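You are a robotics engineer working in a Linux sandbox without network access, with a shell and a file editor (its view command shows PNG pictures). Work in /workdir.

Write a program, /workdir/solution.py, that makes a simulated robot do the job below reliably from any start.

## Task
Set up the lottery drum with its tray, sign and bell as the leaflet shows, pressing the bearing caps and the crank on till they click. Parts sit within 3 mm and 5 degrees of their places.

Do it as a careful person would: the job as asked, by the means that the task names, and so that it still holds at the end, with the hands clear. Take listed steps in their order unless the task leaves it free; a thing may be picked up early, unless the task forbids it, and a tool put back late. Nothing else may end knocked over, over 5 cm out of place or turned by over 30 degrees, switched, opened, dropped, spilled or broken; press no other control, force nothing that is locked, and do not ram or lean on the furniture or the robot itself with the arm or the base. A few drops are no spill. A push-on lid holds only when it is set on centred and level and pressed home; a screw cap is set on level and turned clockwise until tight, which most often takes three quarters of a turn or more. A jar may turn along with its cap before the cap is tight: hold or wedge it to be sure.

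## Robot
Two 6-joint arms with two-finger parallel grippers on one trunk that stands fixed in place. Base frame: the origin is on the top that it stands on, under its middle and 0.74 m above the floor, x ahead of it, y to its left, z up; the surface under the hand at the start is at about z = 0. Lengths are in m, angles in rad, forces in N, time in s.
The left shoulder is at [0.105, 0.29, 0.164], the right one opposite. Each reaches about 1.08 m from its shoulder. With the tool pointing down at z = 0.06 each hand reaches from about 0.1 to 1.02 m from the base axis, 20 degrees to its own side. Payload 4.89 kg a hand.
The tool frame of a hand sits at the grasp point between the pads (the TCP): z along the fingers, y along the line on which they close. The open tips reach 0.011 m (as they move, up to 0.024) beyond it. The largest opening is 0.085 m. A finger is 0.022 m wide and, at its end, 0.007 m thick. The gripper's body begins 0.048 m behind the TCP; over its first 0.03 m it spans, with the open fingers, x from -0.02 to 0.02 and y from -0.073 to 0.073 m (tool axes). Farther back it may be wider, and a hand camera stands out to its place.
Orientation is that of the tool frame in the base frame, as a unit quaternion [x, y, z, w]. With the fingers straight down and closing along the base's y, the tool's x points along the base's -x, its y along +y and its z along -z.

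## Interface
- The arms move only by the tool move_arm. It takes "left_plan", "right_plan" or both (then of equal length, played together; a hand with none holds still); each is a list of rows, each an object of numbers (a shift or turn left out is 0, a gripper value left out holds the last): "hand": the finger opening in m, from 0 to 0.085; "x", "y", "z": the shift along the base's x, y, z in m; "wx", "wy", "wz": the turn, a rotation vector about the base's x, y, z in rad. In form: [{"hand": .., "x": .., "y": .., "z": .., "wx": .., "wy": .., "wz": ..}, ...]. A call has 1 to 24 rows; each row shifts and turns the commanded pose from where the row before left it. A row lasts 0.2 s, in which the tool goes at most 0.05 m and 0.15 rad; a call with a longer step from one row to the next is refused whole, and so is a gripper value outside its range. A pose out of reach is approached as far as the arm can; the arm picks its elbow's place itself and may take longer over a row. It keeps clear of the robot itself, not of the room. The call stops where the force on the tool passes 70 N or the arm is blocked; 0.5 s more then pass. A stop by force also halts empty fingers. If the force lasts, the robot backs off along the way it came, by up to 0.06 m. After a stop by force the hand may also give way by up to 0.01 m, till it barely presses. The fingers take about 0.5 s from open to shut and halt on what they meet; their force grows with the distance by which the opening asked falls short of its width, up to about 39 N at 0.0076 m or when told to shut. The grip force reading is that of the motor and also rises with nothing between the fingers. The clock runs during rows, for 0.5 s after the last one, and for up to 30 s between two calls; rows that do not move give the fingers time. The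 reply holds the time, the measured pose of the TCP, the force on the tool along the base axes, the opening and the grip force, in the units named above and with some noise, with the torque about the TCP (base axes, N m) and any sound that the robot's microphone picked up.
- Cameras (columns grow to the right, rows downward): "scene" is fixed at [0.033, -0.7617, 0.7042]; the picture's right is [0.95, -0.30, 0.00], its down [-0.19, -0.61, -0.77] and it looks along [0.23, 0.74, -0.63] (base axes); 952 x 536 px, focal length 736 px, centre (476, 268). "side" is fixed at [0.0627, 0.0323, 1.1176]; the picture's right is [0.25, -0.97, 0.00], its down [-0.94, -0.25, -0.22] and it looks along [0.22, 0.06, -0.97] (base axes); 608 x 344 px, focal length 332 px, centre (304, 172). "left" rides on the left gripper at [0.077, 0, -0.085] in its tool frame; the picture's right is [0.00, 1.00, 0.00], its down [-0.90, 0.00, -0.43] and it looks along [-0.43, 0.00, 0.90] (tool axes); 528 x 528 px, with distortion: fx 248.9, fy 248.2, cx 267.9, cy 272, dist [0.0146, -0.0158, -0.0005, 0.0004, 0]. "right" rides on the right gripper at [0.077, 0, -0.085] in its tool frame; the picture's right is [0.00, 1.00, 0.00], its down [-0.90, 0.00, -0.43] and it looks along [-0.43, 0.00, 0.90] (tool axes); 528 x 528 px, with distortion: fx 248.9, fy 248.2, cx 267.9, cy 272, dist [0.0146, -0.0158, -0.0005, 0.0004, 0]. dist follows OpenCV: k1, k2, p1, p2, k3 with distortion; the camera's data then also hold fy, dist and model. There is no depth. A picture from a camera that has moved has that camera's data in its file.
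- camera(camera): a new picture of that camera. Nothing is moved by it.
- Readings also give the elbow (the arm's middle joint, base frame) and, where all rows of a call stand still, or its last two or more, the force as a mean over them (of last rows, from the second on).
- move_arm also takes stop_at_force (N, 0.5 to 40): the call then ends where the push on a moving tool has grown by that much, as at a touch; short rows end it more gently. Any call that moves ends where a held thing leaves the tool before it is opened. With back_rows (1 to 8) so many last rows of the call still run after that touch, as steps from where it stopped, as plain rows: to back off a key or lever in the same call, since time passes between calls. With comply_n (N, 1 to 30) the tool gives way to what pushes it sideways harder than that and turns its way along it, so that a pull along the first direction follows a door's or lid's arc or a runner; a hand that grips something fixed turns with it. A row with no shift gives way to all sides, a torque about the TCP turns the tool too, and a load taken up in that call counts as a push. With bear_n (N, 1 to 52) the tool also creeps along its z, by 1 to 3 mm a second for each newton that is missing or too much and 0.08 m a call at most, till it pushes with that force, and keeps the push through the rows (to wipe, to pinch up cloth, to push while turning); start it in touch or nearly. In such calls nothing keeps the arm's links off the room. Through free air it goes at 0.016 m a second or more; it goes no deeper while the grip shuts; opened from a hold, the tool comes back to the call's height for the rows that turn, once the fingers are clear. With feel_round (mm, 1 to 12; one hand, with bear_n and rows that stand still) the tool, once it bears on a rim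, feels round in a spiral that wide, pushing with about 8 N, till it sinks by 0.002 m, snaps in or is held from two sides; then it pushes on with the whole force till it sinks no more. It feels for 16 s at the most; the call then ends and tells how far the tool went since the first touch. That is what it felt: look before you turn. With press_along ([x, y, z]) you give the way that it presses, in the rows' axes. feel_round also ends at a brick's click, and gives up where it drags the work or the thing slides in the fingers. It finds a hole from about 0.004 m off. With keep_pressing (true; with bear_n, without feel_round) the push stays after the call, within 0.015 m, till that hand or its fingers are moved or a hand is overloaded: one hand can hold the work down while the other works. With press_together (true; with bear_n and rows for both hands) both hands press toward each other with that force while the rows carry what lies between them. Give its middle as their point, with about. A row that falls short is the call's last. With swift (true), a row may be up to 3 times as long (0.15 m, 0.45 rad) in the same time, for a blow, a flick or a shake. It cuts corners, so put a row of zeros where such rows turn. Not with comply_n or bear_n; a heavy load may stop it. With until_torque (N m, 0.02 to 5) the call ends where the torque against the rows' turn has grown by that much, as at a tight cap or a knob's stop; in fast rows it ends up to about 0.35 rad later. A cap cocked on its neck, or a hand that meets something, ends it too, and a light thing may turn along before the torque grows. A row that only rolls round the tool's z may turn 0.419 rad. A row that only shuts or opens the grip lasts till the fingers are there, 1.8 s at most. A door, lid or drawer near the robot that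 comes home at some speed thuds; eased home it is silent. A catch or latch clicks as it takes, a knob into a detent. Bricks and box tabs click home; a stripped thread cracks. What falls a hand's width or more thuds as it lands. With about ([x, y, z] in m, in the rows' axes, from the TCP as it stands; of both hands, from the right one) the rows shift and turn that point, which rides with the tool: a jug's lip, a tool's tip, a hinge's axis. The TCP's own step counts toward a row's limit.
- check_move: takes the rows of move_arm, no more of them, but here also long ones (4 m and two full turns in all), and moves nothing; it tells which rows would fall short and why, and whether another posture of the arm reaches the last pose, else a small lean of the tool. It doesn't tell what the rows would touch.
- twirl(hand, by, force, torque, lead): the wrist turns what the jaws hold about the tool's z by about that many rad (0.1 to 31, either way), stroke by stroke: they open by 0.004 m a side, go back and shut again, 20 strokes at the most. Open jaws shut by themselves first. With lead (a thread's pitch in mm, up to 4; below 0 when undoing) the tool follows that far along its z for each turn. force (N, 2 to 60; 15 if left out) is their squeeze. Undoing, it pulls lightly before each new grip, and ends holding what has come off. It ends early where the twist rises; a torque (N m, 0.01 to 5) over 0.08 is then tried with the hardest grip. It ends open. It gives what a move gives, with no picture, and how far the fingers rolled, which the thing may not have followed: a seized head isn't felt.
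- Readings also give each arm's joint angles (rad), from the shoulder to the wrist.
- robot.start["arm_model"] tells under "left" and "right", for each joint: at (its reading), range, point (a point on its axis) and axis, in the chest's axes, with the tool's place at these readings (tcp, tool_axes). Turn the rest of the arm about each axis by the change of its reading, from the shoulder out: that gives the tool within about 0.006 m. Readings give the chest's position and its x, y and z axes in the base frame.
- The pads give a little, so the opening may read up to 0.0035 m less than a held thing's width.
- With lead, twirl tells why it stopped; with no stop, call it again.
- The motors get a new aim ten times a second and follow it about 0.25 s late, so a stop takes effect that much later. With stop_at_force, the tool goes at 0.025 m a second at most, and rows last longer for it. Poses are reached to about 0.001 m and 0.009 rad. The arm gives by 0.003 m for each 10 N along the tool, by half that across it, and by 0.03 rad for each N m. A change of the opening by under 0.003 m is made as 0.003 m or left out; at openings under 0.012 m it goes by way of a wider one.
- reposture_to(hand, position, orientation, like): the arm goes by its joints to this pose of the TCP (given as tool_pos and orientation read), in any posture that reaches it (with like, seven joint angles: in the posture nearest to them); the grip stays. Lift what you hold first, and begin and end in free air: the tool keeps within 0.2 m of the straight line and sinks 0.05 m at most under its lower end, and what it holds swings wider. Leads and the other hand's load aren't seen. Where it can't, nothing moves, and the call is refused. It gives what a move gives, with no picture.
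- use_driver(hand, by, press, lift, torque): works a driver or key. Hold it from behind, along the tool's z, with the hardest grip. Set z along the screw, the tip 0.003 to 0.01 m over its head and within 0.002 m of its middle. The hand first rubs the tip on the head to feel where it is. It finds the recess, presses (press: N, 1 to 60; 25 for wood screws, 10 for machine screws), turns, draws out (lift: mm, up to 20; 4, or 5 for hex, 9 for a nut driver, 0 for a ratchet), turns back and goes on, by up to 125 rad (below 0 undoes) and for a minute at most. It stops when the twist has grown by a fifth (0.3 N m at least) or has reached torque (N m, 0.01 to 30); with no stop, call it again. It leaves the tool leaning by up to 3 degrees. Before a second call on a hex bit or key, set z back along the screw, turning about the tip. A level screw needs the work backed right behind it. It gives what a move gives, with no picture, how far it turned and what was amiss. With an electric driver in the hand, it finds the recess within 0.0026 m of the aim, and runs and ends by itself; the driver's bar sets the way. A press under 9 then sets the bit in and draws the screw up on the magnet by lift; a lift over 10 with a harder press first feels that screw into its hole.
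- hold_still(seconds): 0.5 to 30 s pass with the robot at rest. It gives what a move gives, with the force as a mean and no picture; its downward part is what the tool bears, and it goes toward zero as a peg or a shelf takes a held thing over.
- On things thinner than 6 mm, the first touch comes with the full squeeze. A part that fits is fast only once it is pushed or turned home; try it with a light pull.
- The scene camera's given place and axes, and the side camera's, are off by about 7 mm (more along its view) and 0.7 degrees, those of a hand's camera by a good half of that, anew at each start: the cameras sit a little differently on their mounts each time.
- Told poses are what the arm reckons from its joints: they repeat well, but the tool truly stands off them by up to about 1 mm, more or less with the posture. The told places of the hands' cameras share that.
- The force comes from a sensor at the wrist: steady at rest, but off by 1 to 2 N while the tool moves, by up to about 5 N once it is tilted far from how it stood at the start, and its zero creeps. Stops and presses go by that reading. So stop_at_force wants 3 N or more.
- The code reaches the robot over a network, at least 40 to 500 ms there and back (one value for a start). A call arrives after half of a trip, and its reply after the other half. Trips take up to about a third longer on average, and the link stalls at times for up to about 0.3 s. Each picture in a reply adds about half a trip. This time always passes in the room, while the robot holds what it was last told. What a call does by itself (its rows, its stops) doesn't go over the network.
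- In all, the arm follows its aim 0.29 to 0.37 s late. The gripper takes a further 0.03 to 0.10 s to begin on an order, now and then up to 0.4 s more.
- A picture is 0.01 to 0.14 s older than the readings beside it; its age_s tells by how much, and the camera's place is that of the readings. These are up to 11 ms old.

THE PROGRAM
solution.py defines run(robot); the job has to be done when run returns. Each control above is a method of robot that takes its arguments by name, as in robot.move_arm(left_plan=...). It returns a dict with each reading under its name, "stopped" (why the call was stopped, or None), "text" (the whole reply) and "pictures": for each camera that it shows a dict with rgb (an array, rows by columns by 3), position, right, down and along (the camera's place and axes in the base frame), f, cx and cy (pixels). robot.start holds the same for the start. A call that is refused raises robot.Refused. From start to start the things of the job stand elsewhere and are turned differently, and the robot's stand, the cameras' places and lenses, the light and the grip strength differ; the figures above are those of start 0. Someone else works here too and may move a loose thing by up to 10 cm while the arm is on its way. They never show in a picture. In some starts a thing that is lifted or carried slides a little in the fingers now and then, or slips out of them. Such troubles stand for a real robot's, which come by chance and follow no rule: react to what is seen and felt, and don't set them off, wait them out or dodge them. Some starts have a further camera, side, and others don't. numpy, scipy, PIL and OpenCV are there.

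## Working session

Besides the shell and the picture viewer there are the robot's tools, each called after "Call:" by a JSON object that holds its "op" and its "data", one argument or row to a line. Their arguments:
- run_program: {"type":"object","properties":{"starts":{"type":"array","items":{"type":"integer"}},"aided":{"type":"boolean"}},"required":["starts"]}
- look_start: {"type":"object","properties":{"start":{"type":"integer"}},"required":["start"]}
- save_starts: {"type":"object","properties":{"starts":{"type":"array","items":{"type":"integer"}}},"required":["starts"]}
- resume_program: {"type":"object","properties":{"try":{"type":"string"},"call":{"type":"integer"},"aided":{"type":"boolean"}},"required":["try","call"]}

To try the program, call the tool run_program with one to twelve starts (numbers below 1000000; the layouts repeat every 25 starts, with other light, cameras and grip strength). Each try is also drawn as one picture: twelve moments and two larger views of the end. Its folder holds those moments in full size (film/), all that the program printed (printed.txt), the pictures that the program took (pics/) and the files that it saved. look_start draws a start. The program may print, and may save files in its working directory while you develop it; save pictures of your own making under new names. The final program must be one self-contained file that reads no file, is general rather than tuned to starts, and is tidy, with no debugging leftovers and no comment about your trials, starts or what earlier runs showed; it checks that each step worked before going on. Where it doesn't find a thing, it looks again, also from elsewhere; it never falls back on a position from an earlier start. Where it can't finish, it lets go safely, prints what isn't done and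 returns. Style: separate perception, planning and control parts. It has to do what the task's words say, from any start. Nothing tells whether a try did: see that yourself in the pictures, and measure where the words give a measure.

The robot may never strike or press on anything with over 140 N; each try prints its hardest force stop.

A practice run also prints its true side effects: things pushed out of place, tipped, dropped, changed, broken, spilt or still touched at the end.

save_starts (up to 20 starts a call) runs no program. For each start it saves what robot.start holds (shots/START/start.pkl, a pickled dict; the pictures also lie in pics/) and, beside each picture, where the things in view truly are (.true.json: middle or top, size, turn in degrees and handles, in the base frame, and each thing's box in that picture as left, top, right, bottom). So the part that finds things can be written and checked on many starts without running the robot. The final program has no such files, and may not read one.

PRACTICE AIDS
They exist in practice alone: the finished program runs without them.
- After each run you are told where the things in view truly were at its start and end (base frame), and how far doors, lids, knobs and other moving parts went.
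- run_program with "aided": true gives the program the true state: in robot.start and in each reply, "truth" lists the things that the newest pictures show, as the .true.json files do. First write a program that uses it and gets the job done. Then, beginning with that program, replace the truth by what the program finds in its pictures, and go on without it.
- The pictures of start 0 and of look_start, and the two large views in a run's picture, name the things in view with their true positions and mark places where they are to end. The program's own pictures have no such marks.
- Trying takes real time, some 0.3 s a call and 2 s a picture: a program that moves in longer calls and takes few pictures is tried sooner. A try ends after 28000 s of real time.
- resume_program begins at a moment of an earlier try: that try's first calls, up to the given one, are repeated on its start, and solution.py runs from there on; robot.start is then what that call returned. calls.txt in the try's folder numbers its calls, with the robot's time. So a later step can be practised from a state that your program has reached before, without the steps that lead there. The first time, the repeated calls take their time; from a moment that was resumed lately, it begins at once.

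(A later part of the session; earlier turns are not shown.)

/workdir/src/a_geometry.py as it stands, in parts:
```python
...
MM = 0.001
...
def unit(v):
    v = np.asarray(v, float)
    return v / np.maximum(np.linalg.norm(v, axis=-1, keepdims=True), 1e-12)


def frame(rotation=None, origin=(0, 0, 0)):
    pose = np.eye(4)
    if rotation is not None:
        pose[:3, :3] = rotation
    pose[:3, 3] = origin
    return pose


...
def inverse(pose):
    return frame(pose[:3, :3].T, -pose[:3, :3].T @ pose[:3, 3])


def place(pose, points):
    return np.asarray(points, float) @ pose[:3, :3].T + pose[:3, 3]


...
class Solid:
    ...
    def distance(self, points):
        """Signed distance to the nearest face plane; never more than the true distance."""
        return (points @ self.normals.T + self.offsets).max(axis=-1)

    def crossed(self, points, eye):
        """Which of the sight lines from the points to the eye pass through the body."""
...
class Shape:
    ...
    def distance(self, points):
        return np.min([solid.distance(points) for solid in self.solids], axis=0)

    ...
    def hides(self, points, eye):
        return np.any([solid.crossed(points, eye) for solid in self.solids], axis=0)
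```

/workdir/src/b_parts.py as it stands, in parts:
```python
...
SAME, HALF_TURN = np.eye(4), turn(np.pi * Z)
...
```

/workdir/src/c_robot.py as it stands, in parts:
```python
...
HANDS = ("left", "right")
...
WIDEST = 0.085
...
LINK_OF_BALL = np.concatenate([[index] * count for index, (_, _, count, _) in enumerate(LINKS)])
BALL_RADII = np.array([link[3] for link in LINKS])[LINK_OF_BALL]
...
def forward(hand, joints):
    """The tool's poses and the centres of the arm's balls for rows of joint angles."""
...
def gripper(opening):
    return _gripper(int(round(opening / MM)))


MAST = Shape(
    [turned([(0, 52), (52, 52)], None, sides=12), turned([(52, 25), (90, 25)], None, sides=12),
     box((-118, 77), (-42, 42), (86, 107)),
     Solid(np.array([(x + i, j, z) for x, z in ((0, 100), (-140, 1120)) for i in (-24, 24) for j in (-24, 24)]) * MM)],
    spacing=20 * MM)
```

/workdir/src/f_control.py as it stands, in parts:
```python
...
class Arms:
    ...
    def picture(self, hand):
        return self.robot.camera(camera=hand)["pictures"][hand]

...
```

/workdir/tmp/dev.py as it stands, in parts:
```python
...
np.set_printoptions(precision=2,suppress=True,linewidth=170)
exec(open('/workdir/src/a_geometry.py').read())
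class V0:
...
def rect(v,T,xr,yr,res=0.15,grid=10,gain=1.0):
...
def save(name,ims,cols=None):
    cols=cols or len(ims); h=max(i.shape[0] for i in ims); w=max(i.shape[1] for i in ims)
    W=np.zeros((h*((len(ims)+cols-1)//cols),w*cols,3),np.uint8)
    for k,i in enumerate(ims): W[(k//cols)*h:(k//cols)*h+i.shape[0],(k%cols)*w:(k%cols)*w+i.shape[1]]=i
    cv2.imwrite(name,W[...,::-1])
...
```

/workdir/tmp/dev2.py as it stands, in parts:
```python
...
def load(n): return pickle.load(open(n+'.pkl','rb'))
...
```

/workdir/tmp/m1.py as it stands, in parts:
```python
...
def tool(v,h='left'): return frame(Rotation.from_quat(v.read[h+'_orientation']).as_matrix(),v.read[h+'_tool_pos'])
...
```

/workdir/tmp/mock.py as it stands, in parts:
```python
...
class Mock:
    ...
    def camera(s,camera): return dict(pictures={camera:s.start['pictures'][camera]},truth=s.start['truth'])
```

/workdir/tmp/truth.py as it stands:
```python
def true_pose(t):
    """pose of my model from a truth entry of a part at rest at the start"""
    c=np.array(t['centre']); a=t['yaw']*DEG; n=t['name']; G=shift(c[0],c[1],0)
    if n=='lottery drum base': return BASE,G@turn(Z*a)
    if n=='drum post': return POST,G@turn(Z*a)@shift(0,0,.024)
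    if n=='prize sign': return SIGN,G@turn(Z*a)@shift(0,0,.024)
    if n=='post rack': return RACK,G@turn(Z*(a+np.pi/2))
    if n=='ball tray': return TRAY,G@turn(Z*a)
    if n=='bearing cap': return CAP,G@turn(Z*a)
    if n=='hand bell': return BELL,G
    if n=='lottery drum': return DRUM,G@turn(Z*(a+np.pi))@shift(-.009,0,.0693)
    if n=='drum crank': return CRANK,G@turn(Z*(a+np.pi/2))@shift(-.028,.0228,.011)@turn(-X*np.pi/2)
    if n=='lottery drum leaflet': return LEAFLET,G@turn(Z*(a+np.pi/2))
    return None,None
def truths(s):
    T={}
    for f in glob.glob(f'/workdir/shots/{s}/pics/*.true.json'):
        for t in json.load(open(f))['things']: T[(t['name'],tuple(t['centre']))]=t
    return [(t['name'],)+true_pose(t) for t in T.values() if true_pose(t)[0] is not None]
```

```bash
cd /workdir && cat > tmp/t6.py <<'EOF'
__name__='x'
exec(open('/workdir/tmp/t4.py').read())
import re
D=pickle.load(open('runs/007_start0/keep.pkl','rb')); rows=[]
for d in D:
    m=re.search(r'\(row (\d+): ([^;]*); short by ([\d.]+)',d['text'])
    k=int(m.group(1))-1 if m else len(d['Q'])-1
    q=d['Q'][k]; tool,b=forward('left',q); tool=tool[0]; b=b[0]; to,bo=forward('right',d['qo']); bo=bo[0]; to=to[0]
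    pr=place(tool,gripper(WIDEST).probes); C={}
    dd=np.linalg.norm(pr[:,None]-bo,axis=2)-BALL_RADII; i,j=np.unravel_index(dd.argmin(),dd.shape); C[f'hand-o{LINK_OF_BALL[j]} {np.round(gripper(WIDEST).probes[i]*1000)}']=dd.min()
    mv=LINK_OF_BALL>=3
    dd=np.linalg.norm(b[mv,None]-bo,axis=2)-BALL_RADII-BALL_RADII[mv,None]; i,j=np.unravel_index(dd.argmin(),dd.shape); C[f'l{LINK_OF_BALL[mv][i]}-o{LINK_OF_BALL[j]}']=dd.min()
    dd=MAST.distance(pr); C[f'hand-mast {np.round(pr[dd.argmin()]*1000)}']=dd.min(); dd=MAST.distance(b[mv])-BALL_RADII[mv]; C[f'l{LINK_OF_BALL[mv][dd.argmin()]}-mast z{b[mv][dd.argmin(),2]:.2f}']=dd.min()
    C['hand-hand']=gripper(WIDEST).distance(place(inverse(to),pr)).min(); dd=gripper(WIDEST).distance(place(inverse(to),b[mv]))-BALL_RADII[mv]; C[f'l{LINK_OF_BALL[mv][dd.argmin()]}-ohand']=dd.min()
    own=np.isin(LINK_OF_BALL,(0,1,2,3,5)); dd=np.linalg.norm(pr[:,None]-b[own],axis=2)-BALL_RADII[own]; i,j=np.unravel_index(dd.argmin(),dd.shape); C[f'hand-own{LINK_OF_BALL[own][j]} {np.round(gripper(WIDEST).probes[i]*1000)}']=dd.min()
    n=min(C,key=C.get); rows.append((n.split()[0],round(C[n]*1000+(1000*float(m.group(3)) if m else 0)),bool(m),n,m.group(2)[19:] if m else ''))
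import itertools
for key,g in itertools.groupby(sorted(rows),key=lambda r:r[0]):
    g=list(g); print(key,'stop at',[r[1] for r in g if r[2]],'free at',[r[1] for r in g if not r[2]],set(r[4] for r in g))
EOF
python tmp/t6.py
```

```text
hand-hand stop at [] free at [-16, -16, -14, -14, -14, -13, -13, -12, -12, -12, -10, -10] {''}
hand-mast stop at [-10, -6, -1] free at [-16, -14, -13, -13, -13, -13, -12, -12, -10, -10] {'', "the robot's body"}
hand-o1 stop at [23] free at [] {'the other arm'}
hand-o2 stop at [9, 14, 18, 22, 25, 31] free at [] {'the other arm'}
hand-o3 stop at [-1, -1, 0, 1, 2, 5, 6, 8, 11, 11, 13, 15, 19, 20, 21, 21, 25, 29, 29, 29, 33, 35, 36, 37, 38, 46] free at [-8, -8, -8, -7, -6, -6, -6, -6, -6, -5, -5, -4] {'', 'the other arm'}
hand-o4 stop at [40, 41, 41, 41, 45, 46] free at [] {'the other arm'}
hand-o6 stop at [] free at [-6, -6, -5, -5] {''}
hand-o7 stop at [] free at [-7, -4] {''}
hand-o8 stop at [] free at [-5] {''}
hand-own2 stop at [9, 10, 11, 12, 12, 13, 13, 14, 15, 15, 16, 16, 16, 17, 18, 20, 21, 21] free at [] {"the robot's body"}
l4-mast stop at [-6, 7, 16] free at [] {"the robot's body"}
l6-mast stop at [3, 14, 20, 39] free at [-6, -6, -5, -5, -4, -4] {'', 'the other arm'}
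l6-o4 stop at [28] free at [] {'the other arm'}
l6-ohand stop at [5] free at [] {'the other arm'}
l7-mast stop at [] free at [-8, -6, -5, -4] {''}
l7-o3 stop at [13] free at [-5] {'', 'the other arm'}
l7-o4 stop at [28, 35] free at [] {'the other arm'}
l7-o6 stop at [-5] free at [-7, -6] {'', 'the other arm'}
l7-o7 stop at [] free at [-6] {''}
l7-ohand stop at [] free at [-6] {''}
l8-o4 stop at [26] free at [] {'the other arm'}
l8-o5 stop at [] free at [-5] {''}
l8-o6 stop at [] free at [-5] {''}
l8-ohand stop at [] free at [-8, -7, -6] {''}
```

```bash
cd /workdir && cat > tmp/t7.py <<'EOF'
__name__='x'
exec(open('/workdir/tmp/t4.py').read())
import re
D=pickle.load(open('runs/007_start0/keep.pkl','rb')); rows=[]
def dense(b,link):
    p=b[LINK_OF_BALL==link]; return np.linspace(p[0],p[-1],40)
for d in D:
    m=re.search(r'\(row (\d+): ([^;]*); short by ([\d.]+)',d['text'])
    k=int(m.group(1))-1 if m else len(d['Q'])-1
    q=d['Q'][k]; tool,b=forward('left',q); tool=tool[0]; b=b[0]; to,bo=forward('right',d['qo']); bo=bo[0]
    zs=np.linspace(0,-0.242,23); ax=place(tool,zs[:,None]*Z); out=[]
    for name,P in [('o1',dense(bo,1)),('o2',dense(bo,2)),('o3',dense(bo,3)),('o4',dense(bo,4)),('o5',dense(bo,5)),('own2',dense(b,2)),('own1',dense(b,1))]:
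        dd=np.linalg.norm(ax[:,None]-P,axis=2); i,j=np.unravel_index(dd.argmin(),dd.shape); out.append((round(dd.min()*1000+(1000*float(m.group(3)) if m else 0)),name,round(zs[i]*1000),j,np.round(place(inverse(tool),P[j])[:2]*1000)))
    o=min(out,key=lambda t:t[0])
    if o[0]<150: rows.append((o[1],o[0],'STOP' if m else 'free',o[2],o[3],o[4]))
for r in sorted(rows,key=lambda r:r[:2]): print(*r,end=' | ')
EOF
python tmp/t7.py
```

```text
o2 113 STOP 0 14 [100. -15.] | o3 81 free 0 18 [ 70. -35.] | o3 99 free -242 21 [-94. -20.] | o3 101 free 0 12 [-22. -92.] | o3 109 STOP 0 22 [ 33. -87.] | o3 111 STOP 0 21 [ 81. -62.] | o3 115 free 0 10 [  -4. -113.] | o3 116 free 0 10 [  10. -113.] | o3 117 STOP 0 10 [  -6. -108.] | o3 119 STOP -242 24 [ 95. -51.] | o3 119 free 0 11 [ -13. -118.] | o3 120 STOP 0 23 [   6. -107.] | o3 123 free 0 9 [111. -35.] | o3 124 STOP 0 34 [ 93. -40.] | o3 125 STOP 0 19 [107. -52.] | o3 127 STOP 0 25 [   7. -112.] | o3 130 STOP 0 3 [ 66. -98.] | o3 131 STOP 0 21 [ -56. -104.] | o3 133 free 0 5 [123. -48.] | o3 134 free -242 35 [130.  30.] | o3 136 STOP 0 24 [97. 77.] | o3 136 free 0 12 [ 96. -96.] | o3 136 STOP 0 6 [  13. -122.] | o3 136 STOP -242 31 [ 93. -86.] | o3 137 STOP -99 2 [-89.  98.] | o3 137 free 0 22 [  22. -127.] | o3 138 free 0 6 [135. -16.] | o3 138 STOP 0 22 [105. -69.] | o3 138 STOP -198 39 [ -84. -101.] | o3 139 STOP -154 9 [-101.  -80.] | o3 139 STOP 0 24 [  50. -115.] | o3 140 free -110 26 [127. -59.] | o3 140 STOP -176 30 [107. -83.] | o3 141 STOP -242 32 [114. -73.] | o3 143 STOP -231 39 [  24. -135.] | o3 147 STOP -121 10 [  99. -104.] | o3 147 free 0 17 [135. -59.] | o3 148 STOP -187 32 [  53. -129.] | o3 148 free -121 20 [141. -46.] | o3 148 STOP 0 15 [  74. -114.] | o3 149 STOP -242 37 [ 96. -99.] | o3 149 free -242 38 [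 -52. -138.] | o5 86 free -198 20 [-77. -38.] | o5 103 STOP -242 22 [-32. -66.] | o5 110 STOP -242 11 [-44. -18.] | own2 96 STOP 0 39 [ 58. -26.] | own2 107 STOP 0 39 [82. 40.] | own2 111 STOP 0 39 [ 93. -42.] | own2 113 STOP 0 38 [ 73. -55.] | own2 116 STOP 0 39 [ 80. -61.] | own2 119 STOP -11 39 [ 93. -65.] | own2 127 STOP -11 26 [117.  33.] | own2 132 STOP 0 39 [  50. -105.] | own2 132 STOP 0 20 [ 51. 116.] | own2 136 STOP 0 27 [  75. -104.] | own2 136 STOP -22 39 [ 89. -96.] | own2 137 STOP -44 39 [88. 91.] | own2 138 STOP 0 39 [  56. -116.] | own2 139 STOP 0 39 [ 85. 105.] | own2 140 STOP -33 31 [109. -71.] | own2 140 STOP -22 22 [94. 90.] | own2 142 STOP 0 39 [  61. -123.] | own2 144 STOP 0 39 [ 36. -95.] | own2 146 STOP 0 21 [  35. -130.] | own2 149 STOP -44 33 [133. -49.] | 
```

```bash
cd /workdir && cat > tmp/t8.py <<'EOF'
exec(open('/workdir/tmp/dev.py').read())
ims=[]
for s in(27,30,34,35):
    D=pickle.load(open(f'runs/006_start{s}/data.pkl','rb'))
    ims+=[cv2.resize(l['pic']['rgb'][::-1,::-1],None,fx=.75,fy=.75,interpolation=cv2.INTER_AREA) for l in D['log'] if l['tag'] in('risen','ahead','over')]
    ims+=[np.zeros((9,9,3),np.uint8)]*(-len(ims)%5)
save('tmp/a.png',ims,5)
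EOF
python tmp/t8.py
```

```text
(no output)
```

View /workdir/tmp/a.png

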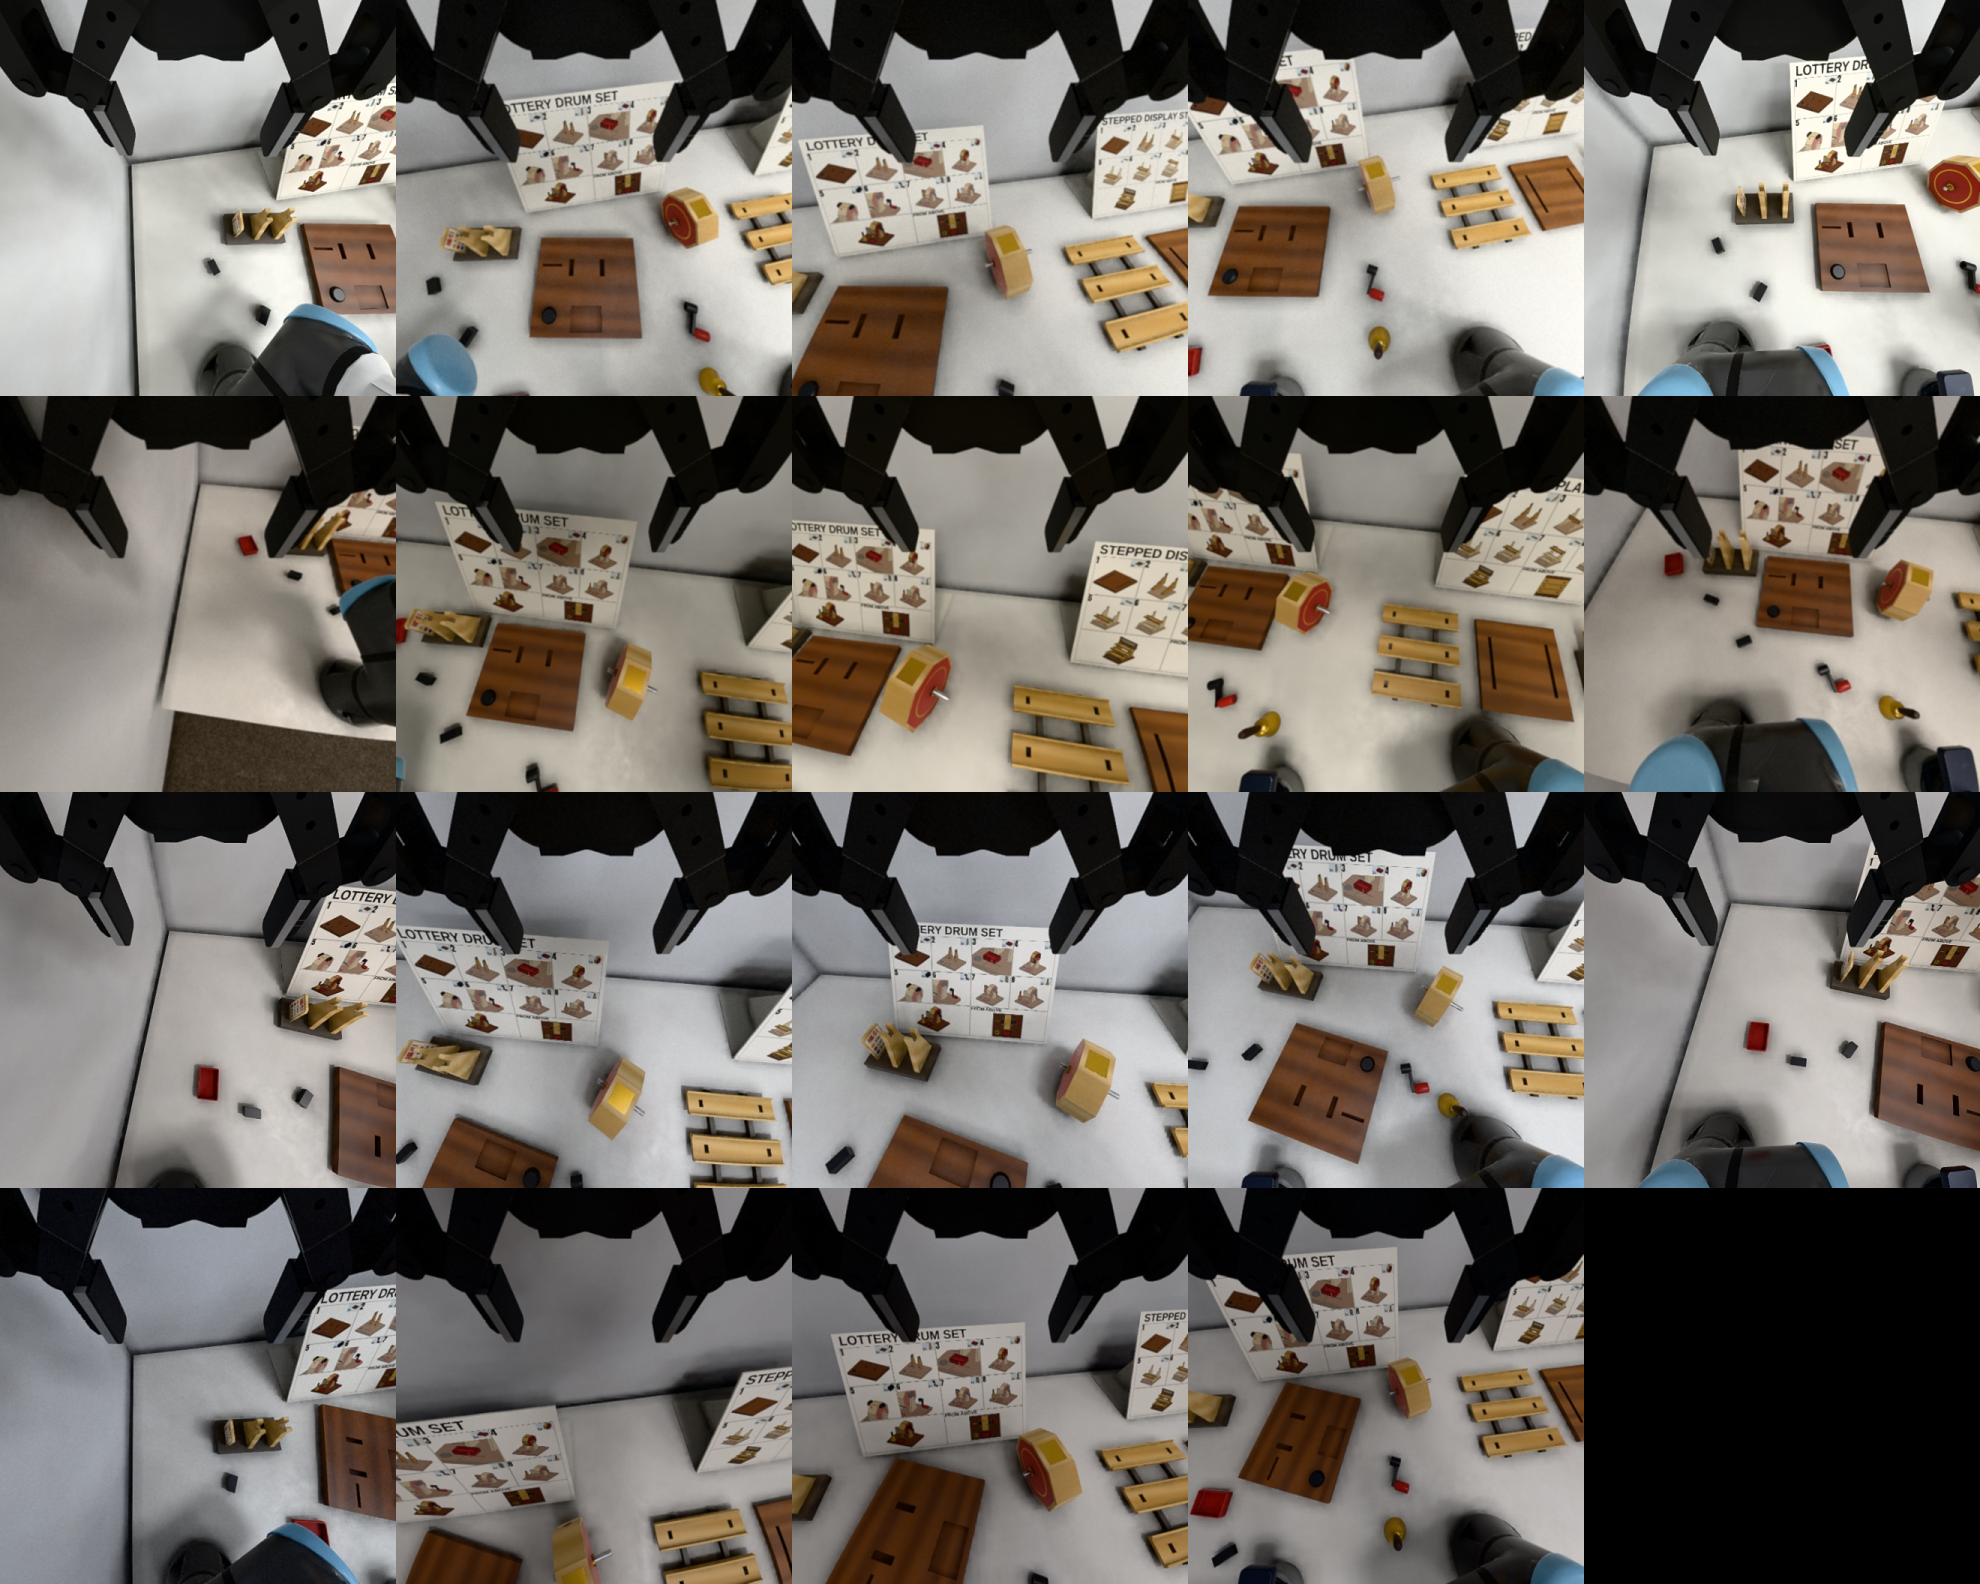

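```bash
cd /workdir && cat > tmp/t8.py <<'EOF'
exec(open('/workdir/tmp/dev.py').read()); exec(open('src/b_parts.py').read()); exec(open('tmp/truth.py').read())
ims=[]
for s in range(25,37):
    D=pickle.load(open(f'runs/006_start{s}/data.pkl','rb'))
    L=[true_pose(t)[1] for t in D['truth'] if t['name']=='lottery drum leaflet'][0]
    l=[l for l in D['log'] if l['tag']=='risen' and l['hand']=='left'][0]
    ims.append(rect(V0(l['pic']),L,(-700,200),(400,750),1.5,50))
save('tmp/a.png',ims,3)
EOF
python tmp/t8.py
```

```text
(no output)
```

View /workdir/tmp/a.png

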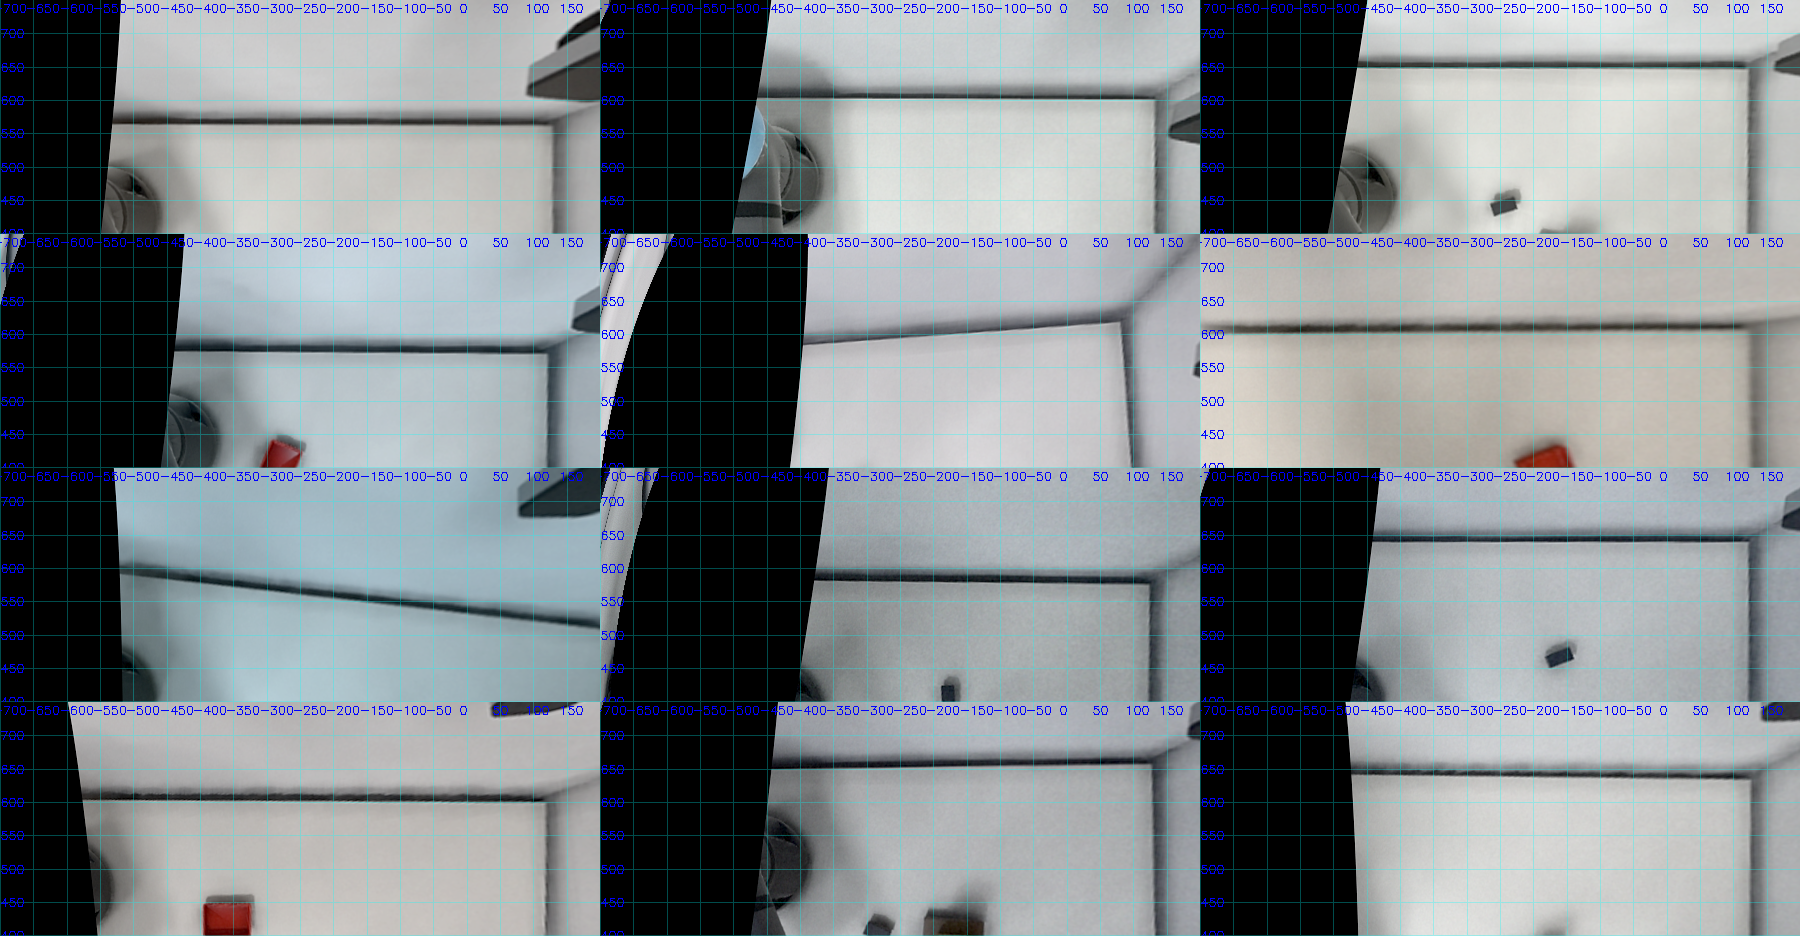

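```bash
cd /workdir && cat > src/d_perception.py <<'EOF'

# =============================================================================
# Perception
# =============================================================================

# Ranges of redness, yellowness and log brightness, all relative to the table's top.
COLOURS = {
    "black": ((-0.07, 0.06), (-0.09, 0.06), (-9.0, -0.62)),
    "brown": ((0.09, 0.30), (0.02, 0.22), (-2.1, -0.4)),
    "wood": ((0.035, 0.19), (0.09, 0.33), (-1.5, 0.2)),
    "gold": ((0.03, 0.22), (0.20, 0.50), (-1.6, 0.2)),
    "red": ((0.21, 1.00), (-0.10, 0.13), (-2.0, 0.0)),
    "rack": ((0.01, 0.11), (0.02, 0.14), (-2.1, -0.7)),
    "card": ((0.025, 0.30), (0.02, 0.30), (-1.3, 0.1)),
    "handle": ((0.05, 0.28), (0.00, 0.18), (-2.6, -0.8)),
}
SOFTNESS = (0.012, 0.012, 0.12)


def _tones(light):
    """Redness, yellowness and log brightness of each pixel, taking the bright grey in the picture as white."""
    samples = light[::4, ::4].reshape(-1, 3) + 1e-4
    logs = np.log(samples)
    casts, cast = logs[:, ::2] - logs[:, 1:2], np.zeros(2)
    bright = logs[:, 1] > np.percentile(logs[:, 1], 55)
    for radius in (0.6, 0.4, 0.2, 0.15):
        offset = np.linalg.norm(casts - cast, axis=1)
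        grey = bright & (offset <= max(radius, np.percentile(offset[bright], 3)))
        cast = np.median(casts[grey], axis=0)
    levels = (cv2.GaussianBlur(light, (0, 0), 0.6) / np.median(samples[grey], axis=0)) ** (1 / 2.2) + 0.04
    total = levels.sum(axis=2)
    return np.dstack([(levels[..., 0] - levels[..., 1]) / total, (levels[..., 1] - levels[..., 2]) / total, np.log(total / 3)])


class View:
    """One picture of a hand's camera, with what the robot itself hides in it."""

    def __init__(self, picture, mount, bodies, balls):
        axes = Rotation.from_matrix(np.c_[picture["right"], picture["down"], picture["along"]]).as_matrix()
        self.told, self.mount = frame(axes, picture["position"]), mount
        self.focal = np.array([picture["f"], picture.get("fy", picture["f"])])
        self.middle = np.array([picture["cx"], picture["cy"]])
        self.lens = np.array(picture.get("dist", np.zeros(5)), float)
        self.light = (picture["rgb"].astype(np.float32) / 255) ** 2.2
        self.tones = _tones(self.light)
        self.size = np.array(self.light.shape[1::-1])
        self.bodies, self.balls = bodies, balls
        self._maps, self._blocked = {}, None

    @property
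    def pose(self):
        return self.told @ self.mount

    @property
    def eye(self):
        return self.pose[:3, 3]

    def project(self, points):
        """Pixels of points; those that the lens does not take in land far outside."""
        local = place(inverse(self.pose), points)
        flat = np.clip(local[..., :2] / np.maximum(local[..., 2:], 1e-4), -1.6, 1.6)
        x, y = flat[..., 0], flat[..., 1]
        k1, k2, p1, p2, _ = self.lens
        square = np.minimum(x * x + y * y, 2.4)
        bent = flat * (1 + square * (k1 + square * k2))[..., None]
        bent += np.stack([2 * p1 * x * y + p2 * (square + 2 * x * x), p1 * (square + 2 * y * y) + 2 * p2 * x * y], axis=-1)
        return bent * self.focal + self.middle

    def colour(self, name):
        """How well each pixel matches a colour, from 0 to 1."""
        if name not in self._maps:
            low, high = np.array(COLOURS[name], np.float32).T
            inside = np.minimum(self.tones - low, high - self.tones) / np.array(SOFTNESS, np.float32)
            self._maps[name] = np.clip(0.5 + 0.35 * inside.min(axis=2), 0, 1)
        return self._maps[name]

    def read(self, image, pixels):
        column, row = np.moveaxis(np.clip(np.rint(pixels), 0, self.size - 1).astype(int), -1, 0)
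        return image[row, column]

    def framed(self, pixels):
        return np.all((pixels > 4) & (pixels < self.size - 5), axis=-1)

    def behind_robot(self, points):
        """Which points have a part of the robot between them and the camera."""
        eye, sights = self.eye, points - self.eye
        hidden = np.zeros(len(points), bool)
        for shape, pose in self.bodies:
            into = inverse(pose)
            hidden |= shape.hides(place(into, points), place(into, eye))
        centres, radii = self.balls
        shares = np.clip(sights @ (centres - eye).T / (sights ** 2).sum(axis=1)[:, None], 0, 1)
        return hidden | (np.linalg.norm(eye + shares[..., None] * sights[:, None] - centres, axis=2) < radii).any(axis=1)

    def open(self, pixels):
        """Which pixels show the room, not the robot."""
        if self._blocked is None:
            grid = np.stack(np.meshgrid(*(np.arange(2, size, 6.0) for size in self.size)), axis=-1)
            rays = np.dstack([(grid - self.middle) / self.focal, np.ones(grid.shape[:2])]) @ self.pose[:3, :3].T
            lengths = np.minimum(1.0, (self.eye[2] - 0.01) / np.maximum(-rays[..., 2:], 1e-6))
            hidden = self.behind_robot((self.eye + rays * lengths).reshape(-1, 3)).reshape(grid.shape[:2])
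            blocked = cv2.resize(hidden.astype(np.uint8), tuple(self.size), interpolation=cv2.INTER_NEAREST)
            near = cv2.dilate(blocked, np.ones((29, 29), np.uint8)) & (self.colour("black") > 0.5)
            _, labels = cv2.connectedComponents(near | blocked)
            self._blocked = cv2.dilate(np.isin(labels, labels[blocked > 0]).astype(np.uint8), np.ones((7, 7), np.uint8)) > 0
        return self.framed(pixels) & ~self.read(self._blocked, pixels)
EOF
python - <<'EOF'
s=open('/workdir/src/a_geometry.py').read()
s=s.replace('''        return np.any([solid.crossed(points, eye) for solid in self.solids], axis=0)''','''        """Which points the shape hides from an eye; a solid that holds the eye hides nothing."""
        sights = unit(points - eye)
        aside = np.linalg.norm(np.cross(sights, self.centre - eye), axis=1)
        near, hidden = np.flatnonzero(aside < self.radius), np.zeros(len(points), bool)
        for solid in self.solids if len(near) else []:
            if solid.distance(eye) > 6 * MM:
                hidden[near] |= solid.crossed(points[near], eye)
        return hidden''')
open('/workdir/src/a_geometry.py','w').write(s)
EOF
cat > tmp/pdev.py <<'EOF'
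exec(open('/workdir/tmp/dev.py').read())
for f in 'b_parts c_robot d_perception'.split(): exec(compile(open(f'/workdir/src/{f}.py').read(),f,'exec'))
exec(open('/workdir/tmp/truth.py').read())
NAMES={'lottery drum base':'base','drum post':'post','prize sign':'sign','post rack':'rack','ball tray':'tray','bearing cap':'cap','hand bell':'bell','lottery drum':'drum','drum crank':'crank','lottery drum leaflet':'leaflet'}
def mkview(l,mounts):
    r=l['read']; h=l['hand']; bodies=[(MAST,SAME)]; C=[]
    for k in HANDS:
        P=frame(Rotation.from_quat(r[k+'_orientation']).as_matrix(),r[k+'_tool_pos']); bodies.append((gripper(min(max(r[k+'_width'],0),WIDEST)),P))
        C.append(forward(k,np.delete(r[k+'_joint angles'],2))[1][0])
        if k==h: tool=P
    v=View(l['pic'],mounts[h],bodies,(np.vstack(C),np.tile(BALL_RADII,2))); v.tag=l['tag']; v.hand=h; v.rgb=l['pic']['rgb']; v.tool=tool
    return v
def data(s):
    D=pickle.load(open(f'/workdir/runs/006_start{s}/data.pkl','rb')); mounts={h:np.eye(4) for h in HANDS}
    import os
    f=f'/workdir/tmp/mounts{s}.pkl'
    if os.path.exists(f) and USECAL: mounts=pickle.load(open(f,'rb'))
    return [mkview(l,mounts) for l in D['log']],[(NAMES[t['name']],)+true_pose(t) for t in D['truth']],mounts
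USECAL=True
EOF
cat > tmp/t9.py <<'EOF'
exec(open('/workdir/tmp/pdev.py').read())
V,T,M=data(34); ims=[]
for v in V[:12]:
    t=time.time(); v.open(np.zeros((1,2))); 
    o=np.zeros((528,528,3))
    for c,col in(('black',(0,0,255)),('brown',(150,70,0)),('wood',(0,200,0)),('gold',(255,255,0)),('red',(255,0,0)),('rack',(0,200,200))): o=np.maximum(o,v.colour(c)[...,None]*col)
    o[v._blocked]=o[v._blocked]*0.3+90
    ims+=[cv2.resize(o.astype(np.uint8)[::-1,::-1],None,fx=.75,fy=.75)]
print(time.time()-t)
save('tmp/a.png',ims,4)
EOF
python tmp/t9.py
```

```text
0.21419858932495117
```

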